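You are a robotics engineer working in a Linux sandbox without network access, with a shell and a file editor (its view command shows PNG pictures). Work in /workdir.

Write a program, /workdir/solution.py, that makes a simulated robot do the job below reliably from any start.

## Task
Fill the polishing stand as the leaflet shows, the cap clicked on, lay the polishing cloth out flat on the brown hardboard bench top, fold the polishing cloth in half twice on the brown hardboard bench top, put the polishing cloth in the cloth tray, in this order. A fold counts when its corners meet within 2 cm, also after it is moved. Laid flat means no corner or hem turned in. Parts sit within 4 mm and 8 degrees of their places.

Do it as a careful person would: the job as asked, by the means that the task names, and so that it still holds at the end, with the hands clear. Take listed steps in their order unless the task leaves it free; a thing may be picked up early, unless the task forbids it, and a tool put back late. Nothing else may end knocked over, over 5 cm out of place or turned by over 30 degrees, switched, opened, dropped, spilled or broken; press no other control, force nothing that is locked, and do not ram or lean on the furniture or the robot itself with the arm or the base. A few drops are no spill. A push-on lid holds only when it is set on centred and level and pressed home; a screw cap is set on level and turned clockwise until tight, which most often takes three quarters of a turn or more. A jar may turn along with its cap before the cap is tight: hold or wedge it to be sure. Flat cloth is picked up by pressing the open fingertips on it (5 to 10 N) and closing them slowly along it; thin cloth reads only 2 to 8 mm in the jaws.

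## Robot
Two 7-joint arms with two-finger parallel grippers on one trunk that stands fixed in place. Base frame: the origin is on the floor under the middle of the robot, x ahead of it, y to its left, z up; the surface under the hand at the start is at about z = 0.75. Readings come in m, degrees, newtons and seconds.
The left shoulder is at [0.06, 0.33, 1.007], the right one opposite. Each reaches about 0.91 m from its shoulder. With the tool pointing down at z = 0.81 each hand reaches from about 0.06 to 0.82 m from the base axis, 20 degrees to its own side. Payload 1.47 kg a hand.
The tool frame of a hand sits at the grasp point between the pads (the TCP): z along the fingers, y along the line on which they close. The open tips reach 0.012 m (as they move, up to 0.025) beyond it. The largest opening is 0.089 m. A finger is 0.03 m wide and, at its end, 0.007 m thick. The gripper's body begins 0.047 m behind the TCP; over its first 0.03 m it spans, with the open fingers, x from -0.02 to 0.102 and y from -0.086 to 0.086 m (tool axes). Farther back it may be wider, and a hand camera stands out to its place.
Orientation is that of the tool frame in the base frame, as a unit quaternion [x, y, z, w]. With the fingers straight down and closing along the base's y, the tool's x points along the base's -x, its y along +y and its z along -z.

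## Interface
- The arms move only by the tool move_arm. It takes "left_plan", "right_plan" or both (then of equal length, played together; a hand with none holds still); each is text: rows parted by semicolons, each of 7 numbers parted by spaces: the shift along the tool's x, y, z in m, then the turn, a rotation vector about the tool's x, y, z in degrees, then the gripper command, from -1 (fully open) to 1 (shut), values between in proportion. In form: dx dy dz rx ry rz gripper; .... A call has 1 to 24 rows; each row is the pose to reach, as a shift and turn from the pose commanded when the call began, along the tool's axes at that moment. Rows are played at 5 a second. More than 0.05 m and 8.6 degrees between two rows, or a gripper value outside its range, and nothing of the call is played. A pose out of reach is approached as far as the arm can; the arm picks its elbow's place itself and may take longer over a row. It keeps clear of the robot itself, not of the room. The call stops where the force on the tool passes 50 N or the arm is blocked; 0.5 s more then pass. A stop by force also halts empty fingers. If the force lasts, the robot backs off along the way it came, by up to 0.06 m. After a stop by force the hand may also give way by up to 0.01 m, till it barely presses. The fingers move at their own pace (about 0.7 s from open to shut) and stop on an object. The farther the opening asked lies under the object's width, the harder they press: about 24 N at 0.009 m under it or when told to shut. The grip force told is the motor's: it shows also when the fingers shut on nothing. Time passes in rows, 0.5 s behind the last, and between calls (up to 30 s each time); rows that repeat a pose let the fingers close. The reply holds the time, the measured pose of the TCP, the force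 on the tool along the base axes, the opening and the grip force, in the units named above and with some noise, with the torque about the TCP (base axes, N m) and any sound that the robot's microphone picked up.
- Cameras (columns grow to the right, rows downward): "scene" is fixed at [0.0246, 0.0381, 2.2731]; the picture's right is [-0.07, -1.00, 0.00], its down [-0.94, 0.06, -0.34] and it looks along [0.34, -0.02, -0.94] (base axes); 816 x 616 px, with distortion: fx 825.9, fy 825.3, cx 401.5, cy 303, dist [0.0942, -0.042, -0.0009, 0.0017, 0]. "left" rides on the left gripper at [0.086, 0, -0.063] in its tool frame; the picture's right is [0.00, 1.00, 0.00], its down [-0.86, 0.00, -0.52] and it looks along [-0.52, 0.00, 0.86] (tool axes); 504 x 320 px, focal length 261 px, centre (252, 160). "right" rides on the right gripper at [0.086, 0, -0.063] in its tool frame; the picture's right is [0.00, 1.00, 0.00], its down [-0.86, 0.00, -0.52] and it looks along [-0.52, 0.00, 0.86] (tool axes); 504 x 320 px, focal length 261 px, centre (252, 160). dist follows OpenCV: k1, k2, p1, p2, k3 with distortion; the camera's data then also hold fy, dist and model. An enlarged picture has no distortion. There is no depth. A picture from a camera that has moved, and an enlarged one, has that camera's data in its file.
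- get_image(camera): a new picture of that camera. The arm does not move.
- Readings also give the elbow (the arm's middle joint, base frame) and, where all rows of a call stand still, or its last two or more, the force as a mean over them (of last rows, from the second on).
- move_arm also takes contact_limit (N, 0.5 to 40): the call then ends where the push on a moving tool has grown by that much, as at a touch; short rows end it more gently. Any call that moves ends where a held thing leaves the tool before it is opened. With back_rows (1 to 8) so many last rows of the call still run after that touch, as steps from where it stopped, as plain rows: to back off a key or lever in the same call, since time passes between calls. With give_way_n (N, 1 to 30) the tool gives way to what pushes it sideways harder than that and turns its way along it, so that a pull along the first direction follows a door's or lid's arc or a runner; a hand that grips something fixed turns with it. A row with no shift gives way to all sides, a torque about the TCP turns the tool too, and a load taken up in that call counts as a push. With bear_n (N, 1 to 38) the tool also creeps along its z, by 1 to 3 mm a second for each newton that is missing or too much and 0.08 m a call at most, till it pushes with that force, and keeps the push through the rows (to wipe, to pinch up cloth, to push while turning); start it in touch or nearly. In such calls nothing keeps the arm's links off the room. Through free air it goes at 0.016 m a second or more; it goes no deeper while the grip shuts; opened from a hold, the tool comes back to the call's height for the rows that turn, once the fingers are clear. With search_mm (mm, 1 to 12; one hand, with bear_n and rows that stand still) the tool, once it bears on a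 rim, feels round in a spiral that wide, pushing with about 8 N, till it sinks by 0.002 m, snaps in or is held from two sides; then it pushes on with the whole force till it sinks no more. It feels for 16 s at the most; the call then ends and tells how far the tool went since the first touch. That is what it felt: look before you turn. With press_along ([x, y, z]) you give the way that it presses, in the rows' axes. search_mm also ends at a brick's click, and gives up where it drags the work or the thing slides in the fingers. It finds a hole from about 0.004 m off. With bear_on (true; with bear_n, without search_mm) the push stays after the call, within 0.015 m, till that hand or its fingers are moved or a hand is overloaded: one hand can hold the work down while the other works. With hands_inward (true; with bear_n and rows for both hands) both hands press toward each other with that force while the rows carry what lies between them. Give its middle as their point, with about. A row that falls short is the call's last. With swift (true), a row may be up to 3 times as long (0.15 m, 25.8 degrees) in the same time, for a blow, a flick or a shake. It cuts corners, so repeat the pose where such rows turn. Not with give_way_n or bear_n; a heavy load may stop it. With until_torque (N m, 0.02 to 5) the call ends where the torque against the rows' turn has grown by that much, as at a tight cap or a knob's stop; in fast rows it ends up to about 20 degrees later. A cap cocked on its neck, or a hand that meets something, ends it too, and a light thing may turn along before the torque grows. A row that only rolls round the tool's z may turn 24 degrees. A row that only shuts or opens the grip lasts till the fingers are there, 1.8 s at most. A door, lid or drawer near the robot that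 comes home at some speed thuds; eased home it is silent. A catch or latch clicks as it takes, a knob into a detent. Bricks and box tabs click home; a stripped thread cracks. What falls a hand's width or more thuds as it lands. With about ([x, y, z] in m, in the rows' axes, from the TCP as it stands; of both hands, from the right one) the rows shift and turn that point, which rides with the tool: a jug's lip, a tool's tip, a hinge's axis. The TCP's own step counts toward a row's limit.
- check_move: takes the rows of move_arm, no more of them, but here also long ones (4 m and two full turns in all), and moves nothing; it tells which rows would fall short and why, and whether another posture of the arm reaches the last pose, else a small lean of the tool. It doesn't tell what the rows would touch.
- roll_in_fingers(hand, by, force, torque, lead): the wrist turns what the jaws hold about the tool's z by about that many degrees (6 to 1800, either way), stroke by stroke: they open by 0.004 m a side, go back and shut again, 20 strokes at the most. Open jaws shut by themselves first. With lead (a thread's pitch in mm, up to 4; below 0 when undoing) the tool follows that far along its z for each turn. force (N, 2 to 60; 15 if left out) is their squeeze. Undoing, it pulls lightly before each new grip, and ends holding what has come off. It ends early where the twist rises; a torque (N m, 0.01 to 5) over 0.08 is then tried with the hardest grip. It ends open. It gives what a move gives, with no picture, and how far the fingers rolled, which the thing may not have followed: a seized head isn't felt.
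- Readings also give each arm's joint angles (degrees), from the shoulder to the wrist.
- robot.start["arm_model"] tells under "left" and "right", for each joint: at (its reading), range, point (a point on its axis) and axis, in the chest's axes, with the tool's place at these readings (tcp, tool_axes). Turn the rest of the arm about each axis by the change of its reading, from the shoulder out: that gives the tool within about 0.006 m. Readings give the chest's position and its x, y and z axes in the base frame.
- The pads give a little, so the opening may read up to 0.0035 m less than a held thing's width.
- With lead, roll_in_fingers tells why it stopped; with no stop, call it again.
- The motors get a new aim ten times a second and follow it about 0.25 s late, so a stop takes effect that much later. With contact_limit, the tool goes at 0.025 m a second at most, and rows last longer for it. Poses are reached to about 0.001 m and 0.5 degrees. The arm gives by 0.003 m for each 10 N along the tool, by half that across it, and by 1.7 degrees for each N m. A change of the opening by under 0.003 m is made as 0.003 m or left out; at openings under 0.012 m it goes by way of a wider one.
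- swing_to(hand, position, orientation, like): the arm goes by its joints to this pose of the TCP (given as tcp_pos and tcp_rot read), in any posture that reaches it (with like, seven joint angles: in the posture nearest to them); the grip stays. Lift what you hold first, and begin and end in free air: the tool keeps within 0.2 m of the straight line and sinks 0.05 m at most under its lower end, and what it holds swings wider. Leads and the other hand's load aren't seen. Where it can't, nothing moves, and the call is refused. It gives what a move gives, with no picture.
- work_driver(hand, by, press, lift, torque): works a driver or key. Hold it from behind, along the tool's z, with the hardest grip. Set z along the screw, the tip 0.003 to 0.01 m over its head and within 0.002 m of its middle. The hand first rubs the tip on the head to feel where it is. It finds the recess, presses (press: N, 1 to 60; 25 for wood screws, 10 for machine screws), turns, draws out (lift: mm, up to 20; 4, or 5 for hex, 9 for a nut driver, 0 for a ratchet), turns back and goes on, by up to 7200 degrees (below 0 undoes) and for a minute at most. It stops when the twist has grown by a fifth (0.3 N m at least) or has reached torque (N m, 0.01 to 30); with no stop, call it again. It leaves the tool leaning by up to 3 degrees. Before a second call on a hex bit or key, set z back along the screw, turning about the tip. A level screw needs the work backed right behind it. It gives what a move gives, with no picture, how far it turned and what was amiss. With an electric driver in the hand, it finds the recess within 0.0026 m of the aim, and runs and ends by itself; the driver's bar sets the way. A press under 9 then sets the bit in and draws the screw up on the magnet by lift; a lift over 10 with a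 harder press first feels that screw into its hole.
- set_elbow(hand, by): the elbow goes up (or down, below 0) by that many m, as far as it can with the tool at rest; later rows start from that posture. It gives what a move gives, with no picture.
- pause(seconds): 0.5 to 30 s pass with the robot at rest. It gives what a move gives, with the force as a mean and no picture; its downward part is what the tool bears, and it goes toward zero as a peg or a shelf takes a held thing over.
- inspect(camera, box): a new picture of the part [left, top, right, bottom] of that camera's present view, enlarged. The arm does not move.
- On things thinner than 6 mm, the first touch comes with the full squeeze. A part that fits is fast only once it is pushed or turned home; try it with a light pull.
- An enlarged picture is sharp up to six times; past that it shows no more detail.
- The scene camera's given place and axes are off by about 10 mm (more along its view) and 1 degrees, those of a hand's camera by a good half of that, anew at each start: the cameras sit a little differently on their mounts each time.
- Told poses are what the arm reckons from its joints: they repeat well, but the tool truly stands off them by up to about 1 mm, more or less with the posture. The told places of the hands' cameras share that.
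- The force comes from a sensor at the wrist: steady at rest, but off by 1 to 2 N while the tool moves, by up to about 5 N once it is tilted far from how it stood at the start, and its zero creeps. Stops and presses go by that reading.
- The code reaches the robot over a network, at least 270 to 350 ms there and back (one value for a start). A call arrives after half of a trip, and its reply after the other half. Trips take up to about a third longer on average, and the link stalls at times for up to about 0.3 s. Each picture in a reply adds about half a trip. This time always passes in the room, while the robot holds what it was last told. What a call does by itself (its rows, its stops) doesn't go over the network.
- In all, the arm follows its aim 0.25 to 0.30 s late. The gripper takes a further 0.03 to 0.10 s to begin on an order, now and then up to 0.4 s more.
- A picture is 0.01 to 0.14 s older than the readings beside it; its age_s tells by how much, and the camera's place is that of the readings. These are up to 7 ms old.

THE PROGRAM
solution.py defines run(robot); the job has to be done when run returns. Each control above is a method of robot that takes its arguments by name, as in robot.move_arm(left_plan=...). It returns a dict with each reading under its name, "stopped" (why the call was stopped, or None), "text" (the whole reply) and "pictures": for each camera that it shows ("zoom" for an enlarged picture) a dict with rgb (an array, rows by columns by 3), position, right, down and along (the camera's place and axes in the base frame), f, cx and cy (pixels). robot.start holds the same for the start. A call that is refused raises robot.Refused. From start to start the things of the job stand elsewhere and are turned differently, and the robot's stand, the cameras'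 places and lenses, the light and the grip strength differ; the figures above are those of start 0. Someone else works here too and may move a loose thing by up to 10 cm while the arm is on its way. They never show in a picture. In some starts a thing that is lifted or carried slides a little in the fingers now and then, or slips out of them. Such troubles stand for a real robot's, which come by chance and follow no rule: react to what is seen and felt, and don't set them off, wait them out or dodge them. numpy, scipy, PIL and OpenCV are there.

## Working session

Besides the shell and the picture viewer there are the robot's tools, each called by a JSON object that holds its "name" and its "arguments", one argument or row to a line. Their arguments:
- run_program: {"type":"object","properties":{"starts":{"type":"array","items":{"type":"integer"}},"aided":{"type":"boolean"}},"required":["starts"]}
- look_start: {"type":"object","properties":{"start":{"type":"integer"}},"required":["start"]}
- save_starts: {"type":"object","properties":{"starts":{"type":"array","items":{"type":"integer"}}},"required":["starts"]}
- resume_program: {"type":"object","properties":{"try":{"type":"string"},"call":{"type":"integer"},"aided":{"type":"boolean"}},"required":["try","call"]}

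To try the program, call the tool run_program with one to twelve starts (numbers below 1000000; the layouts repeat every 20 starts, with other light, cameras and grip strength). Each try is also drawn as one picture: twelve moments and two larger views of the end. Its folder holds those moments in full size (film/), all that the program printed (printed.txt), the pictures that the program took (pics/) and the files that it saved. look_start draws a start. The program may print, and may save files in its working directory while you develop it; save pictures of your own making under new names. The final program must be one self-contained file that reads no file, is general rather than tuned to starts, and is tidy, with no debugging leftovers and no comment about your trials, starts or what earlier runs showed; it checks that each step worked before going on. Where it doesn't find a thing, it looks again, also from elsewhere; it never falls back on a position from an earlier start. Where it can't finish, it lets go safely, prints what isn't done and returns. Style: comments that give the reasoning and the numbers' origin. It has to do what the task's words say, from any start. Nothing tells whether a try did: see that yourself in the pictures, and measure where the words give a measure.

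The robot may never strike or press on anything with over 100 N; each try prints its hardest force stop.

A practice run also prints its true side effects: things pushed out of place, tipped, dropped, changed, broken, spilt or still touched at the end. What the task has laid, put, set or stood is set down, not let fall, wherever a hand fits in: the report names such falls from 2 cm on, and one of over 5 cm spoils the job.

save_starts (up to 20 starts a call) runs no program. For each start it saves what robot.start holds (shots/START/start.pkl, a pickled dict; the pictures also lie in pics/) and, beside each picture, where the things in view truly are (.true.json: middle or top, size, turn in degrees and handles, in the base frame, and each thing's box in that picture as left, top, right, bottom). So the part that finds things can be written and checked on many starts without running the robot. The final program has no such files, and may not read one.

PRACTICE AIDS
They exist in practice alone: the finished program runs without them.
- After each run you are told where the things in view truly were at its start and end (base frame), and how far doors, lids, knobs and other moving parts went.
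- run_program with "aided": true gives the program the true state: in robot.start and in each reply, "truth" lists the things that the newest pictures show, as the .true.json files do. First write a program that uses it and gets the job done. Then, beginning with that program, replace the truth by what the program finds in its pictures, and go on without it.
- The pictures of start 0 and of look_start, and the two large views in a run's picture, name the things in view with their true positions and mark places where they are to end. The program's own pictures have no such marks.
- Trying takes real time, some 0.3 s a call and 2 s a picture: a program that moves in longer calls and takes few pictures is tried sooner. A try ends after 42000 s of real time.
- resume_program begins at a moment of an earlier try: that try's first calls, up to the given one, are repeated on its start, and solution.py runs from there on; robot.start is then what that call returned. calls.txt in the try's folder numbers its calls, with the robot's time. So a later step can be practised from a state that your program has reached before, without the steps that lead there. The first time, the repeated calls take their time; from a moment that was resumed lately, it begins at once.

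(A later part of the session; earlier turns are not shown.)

{"name": "run_program", "arguments": {
  "starts": [202,203,204,205,207,209,210,211,212,213,216,217]
}}

```text
start 202: the program ran to its end; ended at 951 s after 438 calls; force stops 0; side effects: none; picture: runs/106_start202/film.png
truly, at the start (base frame, m): compound bar middle [0.384, 0.306, 0.78], turned 156.0 degrees; compound bar middle [0.293, 0.133, 0.78], turned -13.0 degrees; compound bar middle [0.417, 0.435, 0.78], turned -173.0 degrees; compound bar middle [0.439, 0.339, 0.78], turned 47.0 degrees; felt wheel middle [0.284, 0.351, 0.76], turned 2.0 degrees; felt wheel middle [0.262, 0.441, 0.76], turned 70.0 degrees; felt wheel middle [0.357, 0.238, 0.76], turned 174.0 degrees; felt wheel middle [0.421, 0.231, 0.76], turned 72.0 degrees; alloy polish middle [0.274, 0.597, 0.795], turned 76.0 degrees; polish cap middle [0.362, 0.391, 0.758], turned -22.0 degrees; polishing cloth middle [0.411, 0.026, 0.769], its own corners [[0.511, 0.065, 0.751], [0.498, -0.041, 0.751], [0.397, -0.094, 0.751], [0.267, 0.09, 0.751]], 34% lying open; brown hardboard bench top top [0.6, 0.06, 0.75], turned -90.0 degrees; polish tray top [0.493, -0.309, 0.754], turned -114.0 degrees; cloth tray middle [0.493, -0.309, 0.765], turned -114.0 degrees; polishing stand middle [0.535, 0.395, 0.769], turned -90.0 degrees
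truly, at the end (base frame, m): compound bar middle [0.569, 0.486, 0.788], turned 179.0 degrees; compound bar middle [0.567, 0.443, 0.788], turned 179.0 degrees; compound bar middle [0.567, 0.403, 0.788], turned 179.0 degrees; compound bar middle [0.565, 0.36, 0.788], turned 179.0 degrees; felt wheel middle [0.5, 0.37, 0.768], turned 48.0 degrees; felt wheel middle [0.499, 0.316, 0.768], turned 130.0 degrees; felt wheel middle [0.5, 0.424, 0.768], turned 114.0 degrees; felt wheel middle [0.501, 0.479, 0.768], turned 103.0 degrees; alloy polish middle [0.563, 0.31, 0.803], turned -30.0 degrees; polish cap middle [0.563, 0.31, 0.844], turned -16.0 degrees; polishing cloth middle [0.487, -0.301, 0.758], its own corners [[0.441, -0.206, 0.756], [0.446, -0.208, 0.755], [0.449, -0.209, 0.763], [0.442, -0.205, 0.758]], 27% lying open; brown hardboard bench top top [0.6, 0.06, 0.75], turned -90.0 degrees; polish tray top [0.493, -0.309, 0.754], turned -114.0 degrees; polishing stand middle [0.535, 0.397, 0.769], turned -91.0 degrees; cloth tray middle [0.493, -0.309, 0.765], turned -114.0 degrees; leaflet middle [0.741, 0.331, 0.883], turned -96.0 degrees

start 203: the program ran to its end; ended at 1374 s after 605 calls; force stops 0; side effects: none; picture: runs/106_start203/film.png
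truly, at the start (base frame, m): compound bar middle [0.377, 0.318, 0.78], turned 40.0 degrees; compound bar middle [0.371, 0.194, 0.78], turned -43.0 degrees; compound bar middle [0.505, 0.621, 0.78], turned 14.0 degrees; compound bar middle [0.426, 0.42, 0.78], turned 31.0 degrees; felt wheel middle [0.303, 0.637, 0.76], turned 72.0 degrees; felt wheel middle [0.313, 0.381, 0.76], turned 169.0 degrees; felt wheel middle [0.434, 0.57, 0.76], turned 46.0 degrees; felt wheel middle [0.439, 0.23, 0.76], turned 81.0 degrees; alloy polish middle [0.341, 0.562, 0.795], turned -25.0 degrees; polish cap middle [0.402, 0.478, 0.758], turned -77.0 degrees; polishing cloth middle [0.417, 0.137, 0.771], its own corners [[0.5, 0.193, 0.751], [0.469, 0.068, 0.751], [0.414, 0.043, 0.751], [0.296, 0.131, 0.764]], 25% lying open; brown hardboard bench top top [0.6, 0.11, 0.75], turned -90.0 degrees; polish tray top [0.542, -0.213, 0.754], turned -96.0 degrees; polishing stand middle [0.535, 0.445, 0.769], turned -90.0 degrees; cloth tray middle [0.542, -0.213, 0.765], turned -96.0 degrees; leaflet middle [0.741, 0.493, 0.883], turned -94.0 degrees
truly, at the end (base frame, m): compound bar middle [0.568, 0.531, 0.788], turned -3.0 degrees; compound bar middle [0.565, 0.488, 0.788], turned 87.0 degrees; compound bar middle [0.563, 0.446, 0.788], turned 87.0 degrees; compound bar middle [0.561, 0.404, 0.788], turned 87.0 degrees; felt wheel middle [0.498, 0.47, 0.768], turned 0.0 degrees; felt wheel middle [0.502, 0.524, 0.768], turned -171.0 degrees; felt wheel middle [0.496, 0.417, 0.768], turned 56.0 degrees; felt wheel middle [0.492, 0.362, 0.768], turned 134.0 degrees; alloy polish middle [0.556, 0.355, 0.803], turned 0.0 degrees; polish cap middle [0.556, 0.355, 0.844], turned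 -106.0 degrees; polishing cloth middle [0.544, -0.202, 0.759], its own corners [[0.493, -0.117, 0.768], [0.493, -0.115, 0.767], [0.495, -0.11, 0.757], [0.493, -0.11, 0.755]], 26% lying open; brown hardboard bench top top [0.6, 0.11, 0.75], turned -90.0 degrees; polishing stand middle [0.531, 0.442, 0.769], turned -93.0 degrees; cloth tray middle [0.542, -0.213, 0.765], turned -96.0 degrees; leaflet middle [0.741, 0.493, 0.883], turned -94.0 degrees

start 204: the program ran to its end; ended at 963 s after 468 calls; force stops 0; side effects: none; picture: runs/106_start204/film.png
truly, at the start (base frame, m): compound bar middle [0.535, 0.431, 0.78], turned 11.0 degrees; compound bar middle [0.511, 0.178, 0.78], turned 107.0 degrees; compound bar middle [0.482, 0.462, 0.78], turned 161.0 degrees; compound bar middle [0.547, 0.593, 0.78], turned 132.0 degrees; felt wheel middle [0.382, 0.402, 0.76], turned -179.0 degrees; felt wheel middle [0.622, 0.232, 0.76], turned 112.0 degrees; felt wheel middle [0.452, 0.255, 0.76], turned -80.0 degrees; felt wheel middle [0.378, 0.173, 0.76], turned 38.0 degrees; alloy polish middle [0.353, 0.624, 0.795], turned -27.0 degrees; polish cap middle [0.43, 0.508, 0.758], turned 141.0 degrees; polishing cloth middle [0.555, 0.031, 0.765], its own corners [[0.668, 0.053, 0.751], [0.664, -0.047, 0.751], [0.544, -0.092, 0.756], [0.413, 0.08, 0.751]], 38% lying open; brown hardboard bench top top [0.7, 0.06, 0.75], turned -90.0 degrees; polish tray top [0.619, -0.285, 0.754], turned -111.0 degrees; polishing stand middle [0.635, 0.395, 0.769], turned -90.0 degrees; cloth tray middle [0.619, -0.285, 0.765], turned -111.0 degrees
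truly, at the end (base frame, m): compound bar middle [0.667, 0.488, 0.788], turned 0.0 degrees; compound bar middle [0.666, 0.446, 0.788], turned -90.0 degrees; compound bar middle [0.665, 0.404, 0.788], turned -90.0 degrees; compound bar middle [0.666, 0.361, 0.788], turned 180.0 degrees; felt wheel middle [0.599, 0.37, 0.768], turned -140.0 degrees; felt wheel middle [0.599, 0.317, 0.768], turned 166.0 degrees; felt wheel middle [0.599, 0.479, 0.768], turned -55.0 degrees; felt wheel middle [0.599, 0.425, 0.768], turned 41.0 degrees; alloy polish middle [0.664, 0.312, 0.803], turned -132.0 degrees; polish cap middle [0.664, 0.312, 0.846], turned 122.0 degrees; polishing cloth middle [0.621, -0.278, 0.759], its own corners [[0.585, -0.184, 0.762], [0.579, -0.184, 0.761], [0.581, -0.182, 0.757], [0.583, -0.181, 0.756]], 26% lying open; brown hardboard bench top top [0.7, 0.06, 0.75], turned -90.0 degrees; polish tray top [0.619, -0.285, 0.754], turned -111.0 degrees; polishing stand middle [0.634, 0.398, 0.769], turned -90.0 degrees; cloth tray middle [0.619, -0.285, 0.765], turned -111.0 degrees

start 205: the program ran to its end; ended at 2646 s after 1188 calls; force stops 0; side effects: none; picture: runs/106_start205/film.png
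truly, at the start (base frame, m): compound bar middle [0.476, 0.136, 0.78], turned -154.0 degrees; compound bar middle [0.464, 0.548, 0.78], turned 51.0 degrees; compound bar middle [0.582, 0.198, 0.78], turned 176.0 degrees; compound bar middle [0.34, 0.375, 0.78], turned 147.0 degrees; felt wheel middle [0.39, 0.219, 0.76], turned 108.0 degrees; felt wheel middle [0.314, 0.454, 0.76], turned 84.0 degrees; felt wheel middle [0.457, 0.311, 0.76], turned 75.0 degrees; felt wheel middle [0.385, 0.154, 0.76], turned -176.0 degrees; alloy polish middle [0.416, 0.419, 0.795], turned 104.0 degrees; polish cap middle [0.488, 0.396, 0.758], turned 169.0 degrees; polishing cloth middle [0.559, -0.01, 0.77], its own corners [[0.633, 0.065, 0.751], [0.632, -0.064, 0.751], [0.575, -0.136, 0.769], [0.405, 0.049, 0.751]], 38% lying open; polish tray top [0.486, -0.284, 0.754], turned -73.0 degrees; cloth tray middle [0.486, -0.284, 0.765], turned -73.0 degrees
truly, at the end (base frame, m): compound bar middle [0.615, 0.436, 0.788], turned -179.0 degrees; compound bar middle [0.616, 0.393, 0.788], turned 91.0 degrees; compound bar middle [0.614, 0.351, 0.788], turned -89.0 degrees; compound bar middle [0.615, 0.31, 0.788], turned 91.0 degrees; felt wheel middle [0.549, 0.372, 0.768], turned 122.0 degrees; felt wheel middle [0.549, 0.264, 0.768], turned 94.0 degrees; felt wheel middle [0.548, 0.319, 0.768], turned 128.0 degrees; felt wheel middle [0.548, 0.426, 0.768], turned 159.0 degrees; alloy polish middle [0.614, 0.259, 0.803], turned 24.0 degrees; polish cap middle [0.614, 0.259, 0.844], turned 154.0 degrees; polishing cloth middle [0.493, -0.289, 0.76], its own corners [[0.546, -0.2, 0.767], [0.546, -0.2, 0.755], [0.543, -0.198, 0.758], [0.545, -0.199, 0.766]], 25% lying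 open; brown hardboard bench top top [0.65, 0.01, 0.75], turned -90.0 degrees; polish tray top [0.486, -0.284, 0.754], turned -73.0 degrees; cloth tray middle [0.486, -0.284, 0.765], turned -73.0 degrees; polishing stand middle [0.583, 0.346, 0.769], turned -90.0 degrees

start 207: the program ran to its end; ended at 1021 s after 444 calls; force stops 0; side effects: none; picture: runs/106_start207/film.png
truly, at the start (base frame, m): compound bar middle [0.485, 0.385, 0.78], turned -56.0 degrees; compound bar middle [0.446, 0.717, 0.78], turned -19.0 degrees; compound bar middle [0.314, 0.28, 0.78], turned 150.0 degrees; compound bar middle [0.436, 0.546, 0.78], turned -9.0 degrees; felt wheel middle [0.284, 0.585, 0.76], turned -15.0 degrees; felt wheel middle [0.307, 0.703, 0.76], turned -1.0 degrees; felt wheel middle [0.537, 0.319, 0.76], turned -156.0 degrees; alloy polish middle [0.368, 0.538, 0.795], turned -138.0 degrees; polish cap middle [0.404, 0.625, 0.758], turned 141.0 degrees; polishing cloth middle [0.467, 0.185, 0.768], its own corners [[0.57, 0.223, 0.757], [0.56, 0.111, 0.751], [0.467, 0.08, 0.751], [0.322, 0.223, 0.751]], 32% lying open; brown hardboard bench top top [0.6, 0.21, 0.75], turned -90.0 degrees; polish tray top [0.414, -0.181, 0.754], turned -70.0 degrees; polishing stand middle [0.535, 0.545, 0.769], turned -90.0 degrees; leaflet middle [0.735, 0.508, 0.883], turned -89.0 degrees; cloth tray middle [0.414, -0.181, 0.765], turned -70.0 degrees
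truly, at the end (base frame, m): compound bar middle [0.565, 0.634, 0.788], turned -91.0 degrees; compound bar middle [0.564, 0.593, 0.788], turned 0.0 degrees; compound bar middle [0.563, 0.551, 0.788], turned -90.0 degrees; compound bar middle [0.564, 0.507, 0.788], turned 90.0 degrees; felt wheel middle [0.497, 0.463, 0.768], turned 132.0 degrees; felt wheel middle [0.498, 0.517, 0.768], turned -65.0 degrees; felt wheel middle [0.498, 0.626, 0.768], turned -32.0 degrees; felt wheel middle [0.498, 0.572, 0.768], turned -152.0 degrees; alloy polish middle [0.561, 0.459, 0.803], turned -116.0 degrees; polish cap middle [0.561, 0.459, 0.844], turned -177.0 degrees; polishing cloth middle [0.414, -0.174, 0.759], its own corners [[0.46, -0.088, 0.764], [0.465, -0.081, 0.755], [0.47, -0.082, 0.756], [0.467, -0.085, 0.766]], 26% lying open; brown hardboard bench top top [0.6, 0.21, 0.75], turned -90.0 degrees; polish tray top [0.414, -0.181, 0.754], turned -70.0 degrees; polishing stand middle [0.532, 0.545, 0.769], turned -90.0 degrees; cloth tray middle [0.414, -0.181, 0.765], turned -70.0 degrees; leaflet middle [0.735, 0.508, 0.883], turned -89.0 degrees

start 209: the program ran to its end; ended at 3771 s after 1581 calls; force stops 5, the hardest at 58 N; side effects: none; picture: runs/106_start209/film.png
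truly, at the start (base frame, m): compound bar middle [0.46, 0.356, 0.78], turned -104.0 degrees; compound bar middle [0.46, 0.477, 0.78], turned -99.0 degrees; compound bar middle [0.506, 0.641, 0.78], turned -2.0 degrees; compound bar middle [0.496, 0.572, 0.78], turned -88.0 degrees; felt wheel middle [0.31, 0.32, 0.76], turned 52.0 degrees; felt wheel middle [0.36, 0.219, 0.76], turned 109.0 degrees; felt wheel middle [0.413, 0.553, 0.76], turned 13.0 degrees; felt wheel middle [0.418, 0.653, 0.76], turned 35.0 degrees; alloy polish middle [0.36, 0.406, 0.795], turned -174.0 degrees; polish cap middle [0.621, 0.308, 0.758], turned -57.0 degrees; polishing cloth middle [0.459, 0.151, 0.768], its own corners [[0.523, 0.228, 0.751], [0.534, 0.099, 0.751], [0.503, 0.04, 0.756], [0.3, 0.167, 0.751]], 38% lying open; brown hardboard bench top top [0.65, 0.16, 0.75], turned -90.0 degrees; polish tray top [0.474, -0.081, 0.754], turned -88.0 degrees; cloth tray middle [0.474, -0.081, 0.765], turned -88.0 degrees; polishing stand middle [0.585, 0.495, 0.769], turned -90.0 degrees
truly, at the end (base frame, m): compound bar middle [0.618, 0.583, 0.788], turned -90.0 degrees; compound bar middle [0.618, 0.54, 0.788], turned 0.0 degrees; compound bar middle [0.618, 0.497, 0.788], turned 90.0 degrees; compound bar middle [0.618, 0.455, 0.788], turned 0.0 degrees; felt wheel middle [0.553, 0.412, 0.768], turned 116.0 degrees; felt wheel middle [0.552, 0.573, 0.768], turned 118.0 degrees; felt wheel middle [0.552, 0.465, 0.768], turned 32.0 degrees; felt wheel middle [0.552, 0.518, 0.768], turned -46.0 degrees; alloy polish middle [0.617, 0.406, 0.803], turned -126.0 degrees; polish cap middle [0.617, 0.406, 0.844], turned 0.0 degrees; polishing cloth middle [0.792, 0.005, 0.759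], its own corners [[0.717, 0.075, 0.761], [0.719, 0.077, 0.755], [0.723, 0.084, 0.766], [0.719, 0.085, 0.761]], 26% lying open; brown hardboard bench top top [0.65, 0.16, 0.75], turned -90.0 degrees; polish tray top [0.809, -0.006, 0.754], turned -97.0 degrees; polishing stand middle [0.587, 0.492, 0.769], turned -90.0 degrees

start 210: the program ran to its end; ended at 1625 s after 745 calls; force stops 0; side effects: none; picture: runs/106_start210/film.png
truly, at the start (base frame, m): compound bar middle [0.548, 0.547, 0.78], turned -116.0 degrees; compound bar middle [0.422, 0.277, 0.78], turned -166.0 degrees; compound bar middle [0.479, 0.435, 0.78], turned 55.0 degrees; compound bar middle [0.529, 0.224, 0.78], turned -168.0 degrees; felt wheel middle [0.456, 0.081, 0.76], turned 175.0 degrees; felt wheel middle [0.431, 0.192, 0.76], turned -12.0 degrees; felt wheel middle [0.398, 0.38, 0.76], turned 90.0 degrees; felt wheel middle [0.486, 0.367, 0.76], turned -25.0 degrees; alloy polish middle [0.533, 0.119, 0.795], turned 154.0 degrees; polish cap middle [0.496, 0.583, 0.758], turned -37.0 degrees; polishing cloth middle [0.53, -0.023, 0.768], its own corners [[0.604, 0.062, 0.751], [0.607, -0.072, 0.751], [0.571, -0.126, 0.751], [0.371, -0.007, 0.751]], 36% lying open; brown hardboard bench top top [0.7, 0.01, 0.75], turned -90.0 degrees; polish tray top [0.639, -0.374, 0.754], turned -101.0 degrees; cloth tray middle [0.639, -0.374, 0.765], turned -101.0 degrees; polishing stand middle [0.635, 0.345, 0.769], turned -90.0 degrees
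truly, at the end (base frame, m): compound bar middle [0.672, 0.448, 0.788], turned 176.0 degrees; compound bar middle [0.668, 0.406, 0.788], turned -94.0 degrees; compound bar middle [0.664, 0.364, 0.788], turned 86.0 degrees; compound bar middle [0.662, 0.321, 0.788], turned 86.0 degrees; felt wheel middle [0.6, 0.389, 0.768], turned -110.0 degrees; felt wheel middle [0.604, 0.444, 0.768], turned -3.0 degrees; felt wheel middle [0.596, 0.336, 0.768], turned 121.0 degrees; felt wheel middle [0.592, 0.281, 0.768], turned -48.0 degrees; alloy polish middle [0.656, 0.272, 0.803], turned 107.0 degrees; polish cap middle [0.656, 0.272, 0.844], turned -73.0 degrees; polishing cloth middle [0.636, -0.378, 0.76], its own corners [[0.591, -0.284, 0.757], [0.592, -0.286, 0.758], [0.591, -0.29, 0.767], [0.586, -0.284, 0.755]], 25% lying open; brown hardboard bench top top [0.7, 0.01, 0.75], turned -90.0 degrees; polish tray top [0.639, -0.374, 0.754], turned -101.0 degrees; cloth tray middle [0.639, -0.374, 0.765], turned -101.0 degrees; polishing stand middle [0.632, 0.36, 0.769], turned -94.0 degrees

start 211: the program ran to its end; ended at 754 s after 344 calls; force stops 0; side effects: none; picture: runs/106_start211/film.png
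truly, at the start (base frame, m): compound bar middle [0.473, 0.491, 0.78], turned -85.0 degrees; compound bar middle [0.423, 0.314, 0.78], turned -127.0 degrees; compound bar middle [0.491, 0.552, 0.78], turned 77.0 degrees; compound bar middle [0.547, 0.11, 0.78], turned 89.0 degrees; felt wheel middle [0.472, 0.389, 0.76], turned 21.0 degrees; felt wheel middle [0.398, 0.231, 0.76], turned 30.0 degrees; felt wheel middle [0.501, 0.323, 0.76], turned 135.0 degrees; felt wheel middle [0.42, 0.446, 0.76], turned 78.0 degrees; alloy polish middle [0.495, 0.256, 0.795], turned -126.0 degrees; polish cap middle [0.558, 0.498, 0.758], turned -88.0 degrees; polishing cloth middle [0.62, -0.004, 0.769], its own corners [[0.706, 0.046, 0.751], [0.702, -0.069, 0.751], [0.629, -0.136, 0.757], [0.482, -0.007, 0.751]], 30% lying open; brown hardboard bench top top [0.7, 0.01, 0.75], turned -90.0 degrees; polish tray top [0.563, -0.327, 0.754], turned -82.0 degrees; polishing stand middle [0.635, 0.345, 0.769], turned -90.0 degrees; leaflet middle [0.876, 0.283, 0.883], turned -103.0 degrees
truly, at the end (base frame, m): compound bar middle [0.673, 0.435, 0.788], turned -92.0 degrees; compound bar middle [0.671, 0.392, 0.788], turned -92.0 degrees; compound bar middle [0.67, 0.35, 0.788], turned 179.0 degrees; compound bar middle [0.668, 0.309, 0.788], turned 88.0 degrees; felt wheel middle [0.602, 0.32, 0.768], turned 52.0 degrees; felt wheel middle [0.604, 0.374, 0.768], turned 60.0 degrees; felt wheel middle [0.605, 0.428, 0.768], turned 107.0 degrees; felt wheel middle [0.6, 0.267, 0.768], turned 101.0 degrees; alloy polish middle [0.664, 0.259, 0.803], turned -165.0 degrees; polish cap middle [0.664, 0.259, 0.844], turned -16.0 degrees; polishing cloth middle [0.559, -0.32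, 0.762], its own corners [[0.608, -0.228, 0.762], [0.605, -0.235, 0.755], [0.605, -0.233, 0.757], [0.611, -0.227, 0.759]], 25% lying open; brown hardboard bench top top [0.7, 0.01, 0.75], turned -90.0 degrees; polish tray top [0.563, -0.327, 0.754], turned -82.0 degrees; cloth tray middle [0.563, -0.327, 0.765], turned -82.0 degrees; polishing stand middle [0.637, 0.346, 0.769], turned -92.0 degrees

start 212: the program ran to its end; ended at 847 s after 390 calls; force stops 0; side effects: none; picture: runs/106_start212/film.png
truly, at the start (base frame, m): compound bar middle [0.347, 0.571, 0.78], turned -26.0 degrees; compound bar middle [0.557, 0.21, 0.78], turned 146.0 degrees; compound bar middle [0.43, 0.653, 0.78], turned 96.0 degrees; compound bar middle [0.45, 0.315, 0.78], turned -106.0 degrees; felt wheel middle [0.394, 0.27, 0.76], turned -135.0 degrees; felt wheel middle [0.292, 0.574, 0.76], turned -66.0 degrees; felt wheel middle [0.539, 0.631, 0.76], turned 145.0 degrees; felt wheel middle [0.337, 0.423, 0.76], turned -63.0 degrees; alloy polish middle [0.452, 0.498, 0.795], turned -24.0 degrees; polish cap middle [0.324, 0.229, 0.758], turned 74.0 degrees; polishing cloth middle [0.477, 0.126, 0.769], its own corners [[0.566, 0.188, 0.763], [0.559, 0.083, 0.751], [0.518, 0.031, 0.751], [0.308, 0.136, 0.753]], 32% lying open; brown hardboard bench top top [0.65, 0.11, 0.75], turned -90.0 degrees; polish tray top [0.52, -0.229, 0.754], turned -94.0 degrees; polishing stand middle [0.585, 0.445, 0.769], turned -90.0 degrees; cloth tray middle [0.52, -0.229, 0.765], turned -94.0 degrees; leaflet middle [0.824, 0.299, 0.883], turned -75.0 degrees
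truly, at the end (base frame, m): compound bar middle [0.62, 0.538, 0.788], turned -91.0 degrees; compound bar middle [0.621, 0.494, 0.788], turned -91.0 degrees; compound bar middle [0.621, 0.454, 0.788], turned 179.0 degrees; compound bar middle [0.62, 0.412, 0.788], turned -1.0 degrees; felt wheel middle [0.554, 0.475, 0.768], turned -122.0 degrees; felt wheel middle [0.553, 0.366, 0.768], turned -63.0 degrees; felt wheel middle [0.553, 0.42, 0.768], turned 154.0 degrees; felt wheel middle [0.554, 0.529, 0.768], turned -68.0 degrees; alloy polish middle [0.617, 0.361, 0.803], turned 16.0 degrees; polish cap middle [0.617, 0.361, 0.844], turned 47.0 degrees; polishing cloth middle [0.521, -0.223, 0.759], its own corners [[0.45, -0.146, 0.757], [0.453, -0.144, 0.756], [0.455, -0.146, 0.769], [0.448, -0.143, 0.758]], 26% lying open; brown hardboard bench top top [0.65, 0.11, 0.75], turned -90.0 degrees; polish tray top [0.52, -0.229, 0.754], turned -94.0 degrees; polishing stand middle [0.588, 0.448, 0.769], turned -91.0 degrees; cloth tray middle [0.52, -0.229, 0.765], turned -94.0 degrees

start 213: the program ran to its end; ended at 1456 s after 676 calls; force stops 0; side effects: none; picture: runs/106_start213/film.png
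truly, at the start (base frame, m): compound bar middle [0.438, 0.307, 0.78], turned -90.0 degrees; compound bar middle [0.347, 0.317, 0.78], turned 100.0 degrees; compound bar middle [0.322, 0.478, 0.78], turned 45.0 degrees; compound bar middle [0.292, 0.403, 0.78], turned -77.0 degrees; felt wheel middle [0.413, 0.559, 0.76], turned -140.0 degrees; felt wheel middle [0.359, 0.641, 0.76], turned 60.0 degrees; felt wheel middle [0.368, 0.38, 0.76], turned 15.0 degrees; felt wheel middle [0.281, 0.314, 0.76], turned 156.0 degrees; alloy polish middle [0.41, 0.486, 0.795], turned -91.0 degrees; polish cap middle [0.366, 0.22, 0.758], turned -41.0 degrees; polishing cloth middle [0.433, 0.028, 0.766], its own corners [[0.536, 0.059, 0.751], [0.513, -0.034, 0.751], [0.443, -0.087, 0.751], [0.288, 0.041, 0.751]], 34% lying open; brown hardboard bench top top [0.6, 0.06, 0.75], turned -90.0 degrees; polish tray top [0.465, -0.278, 0.754], turned -63.0 degrees; polishing stand middle [0.535, 0.395, 0.769], turned -90.0 degrees; cloth tray middle [0.465, -0.278, 0.765], turned -63.0 degrees; leaflet middle [0.776, 0.363, 0.883], turned -107.0 degrees
truly, at the end (base frame, m): compound bar middle [0.568, 0.488, 0.788], turned -91.0 degrees; compound bar middle [0.568, 0.445, 0.788], turned 179.0 degrees; compound bar middle [0.567, 0.403, 0.788], turned 89.0 degrees; compound bar middle [0.567, 0.361, 0.788], turned -1.0 degrees; felt wheel middle [0.501, 0.425, 0.768], turned 171.0 degrees; felt wheel middle [0.501, 0.372, 0.768], turned -119.0 degrees; felt wheel middle [0.503, 0.48, 0.768], turned 23.0 degrees; felt wheel middle [0.499, 0.319, 0.768], turned 72.0 degrees; alloy polish middle [0.563, 0.312, 0.803], turned -176.0 degrees; polish cap middle [0.563, 0.312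, 0.844], turned -34.0 degrees; polishing cloth middle [0.467, -0.279, 0.759], its own corners [[0.499, -0.178, 0.757], [0.5, -0.181, 0.755], [0.495, -0.182, 0.766], [0.496, -0.177, 0.758]], 26% lying open; brown hardboard bench top top [0.6, 0.06, 0.75], turned -90.0 degrees; polish tray top [0.465, -0.278, 0.754], turned -63.0 degrees; polishing stand middle [0.535, 0.398, 0.769], turned -91.0 degrees; cloth tray middle [0.465, -0.278, 0.765], turned -63.0 degrees

start 216: the program ran to its end; ended at 1546 s after 683 calls; force stops 0; side effects: none; picture: runs/106_start216/film.png
truly, at the start (base frame, m): compound bar middle [0.287, 0.412, 0.78], turned -179.0 degrees; compound bar middle [0.412, 0.471, 0.78], turned 129.0 degrees; compound bar middle [0.386, 0.231, 0.78], turned 140.0 degrees; compound bar middle [0.311, 0.5, 0.78], turned -69.0 degrees; felt wheel middle [0.466, 0.653, 0.76], turned 145.0 degrees; felt wheel middle [0.344, 0.404, 0.76], turned 27.0 degrees; felt wheel middle [0.42, 0.322, 0.76], turned 64.0 degrees; felt wheel middle [0.332, 0.656, 0.76], turned 108.0 degrees; alloy polish middle [0.426, 0.394, 0.795], turned -75.0 degrees; polish cap middle [0.27, 0.665, 0.758], turned -103.0 degrees; polishing cloth middle [0.484, 0.128, 0.768], its own corners [[0.564, 0.2, 0.751], [0.577, 0.057, 0.751], [0.53, 0.036, 0.753], [0.334, 0.179, 0.751]], 35% lying open; brown hardboard bench top top [0.6, 0.16, 0.75], turned -90.0 degrees; polish tray top [0.396, -0.139, 0.754], turned -82.0 degrees; polishing stand middle [0.535, 0.495, 0.769], turned -90.0 degrees; cloth tray middle [0.396, -0.139, 0.765], turned -82.0 degrees; leaflet middle [0.82, 0.44, 0.883], turned -90.0 degrees
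truly, at the end (base frame, m): compound bar middle [0.571, 0.587, 0.788], turned 179.0 degrees; compound bar middle [0.571, 0.544, 0.788], turned 179.0 degrees; compound bar middle [0.57, 0.501, 0.788], turned -91.0 degrees; compound bar middle [0.569, 0.461, 0.788], turned -1.0 degrees; felt wheel middle [0.504, 0.524, 0.768], turned 80.0 degrees; felt wheel middle [0.502, 0.471, 0.768], turned -20.0 degrees; felt wheel middle [0.502, 0.416, 0.768], turned 156.0 degrees; felt wheel middle [0.504, 0.579, 0.768], turned 101.0 degrees; alloy polish middle [0.565, 0.41, 0.803], turned -27.0 degrees; polish cap middle [0.565, 0.41, 0.844], turned 149.0 degrees; polishing cloth middle [0.394, -0.136, 0.76], its own corners [[0.449, -0.047, 0.757], [0.45, -0.05, 0.768], [0.451, -0.052, 0.769], [0.451, -0.047, 0.755]], 25% lying open; brown hardboard bench top top [0.6, 0.16, 0.75], turned -90.0 degrees; polish tray top [0.396, -0.139, 0.754], turned -82.0 degrees; polishing stand middle [0.537, 0.497, 0.769], turned -91.0 degrees; cloth tray middle [0.396, -0.139, 0.765], turned -82.0 degrees

start 217: the program ran to its end; ended at 1384 s after 622 calls; force stops 0; side effects: none; picture: runs/106_start217/film.png
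truly, at the start (base frame, m): compound bar middle [0.586, 0.358, 0.78], turned -7.0 degrees; compound bar middle [0.41, 0.544, 0.78], turned 149.0 degrees; compound bar middle [0.568, 0.488, 0.78], turned 112.0 degrees; compound bar middle [0.531, 0.309, 0.78], turned -156.0 degrees; felt wheel middle [0.439, 0.435, 0.76], turned 137.0 degrees; felt wheel middle [0.614, 0.226, 0.76], turned -83.0 degrees; felt wheel middle [0.403, 0.179, 0.76], turned 118.0 degrees; felt wheel middle [0.518, 0.185, 0.76], turned 65.0 degrees; alloy polish middle [0.508, 0.408, 0.795], turned -85.0 degrees; polish cap middle [0.561, 0.595, 0.758], turned -78.0 degrees; polishing cloth middle [0.585, 0.097, 0.772], its own corners [[0.683, 0.113, 0.751], [0.63, 0.017, 0.751], [0.592, 0.004, 0.751], [0.459, 0.14, 0.751]], 28% lying open; brown hardboard bench top top [0.75, 0.06, 0.75], turned -90.0 degrees; polish tray top [0.706, -0.192, 0.754], turned -96.0 degrees
truly, at the end (base frame, m): compound bar middle [0.718, 0.487, 0.788], turned 0.0 degrees; compound bar middle [0.716, 0.445, 0.788], turned 179.0 degrees; compound bar middle [0.716, 0.404, 0.788], turned 180.0 degrees; compound bar middle [0.715, 0.362, 0.788], turned 0.0 degrees; felt wheel middle [0.649, 0.316, 0.768], turned -28.0 degrees; felt wheel middle [0.649, 0.371, 0.768], turned -40.0 degrees; felt wheel middle [0.651, 0.425, 0.768], turned 146.0 degrees; felt wheel middle [0.651, 0.48, 0.768], turned 64.0 degrees; alloy polish middle [0.713, 0.311, 0.803], turned -100.0 degrees; polish cap middle [0.713, 0.311, 0.844], turned -103.0 degrees; polishing cloth middle [0.713, -0.181, 0.76], its own corners [[0.653, -0.096, 0.765], [0.652, -0.096, 0.761], [0.647, -0.099, 0.756], [0.66, -0.094, 0.757]], 26%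 lying open; brown hardboard bench top top [0.75, 0.06, 0.75], turned -90.0 degrees; polish tray top [0.706, -0.192, 0.754], turned -96.0 degrees
```

```bash
cd /workdir; cp solution.py dev/solution_106.py; for s in 204 209; do echo == $s; cat runs/106_start$s/printed.txt | head; ls runs/106_start$s; ls runs/106_start$s/pics | wc -l; done; grep -n -v -E "s (move_arm|get_image|inspect|pause|swing_to)$" runs/106_start209/calls.txt | head -20; ls runs/106_start209/pics | head -5
```

```text
== 204
calls.txt
film
film.png
pics
printed.txt
solution.py
350
== 209
calls.txt
film
film.png
pics
printed.txt
solution.py
886
000_left.json
000_left.png
000_right.json
000_right.png
000_scene.json
```

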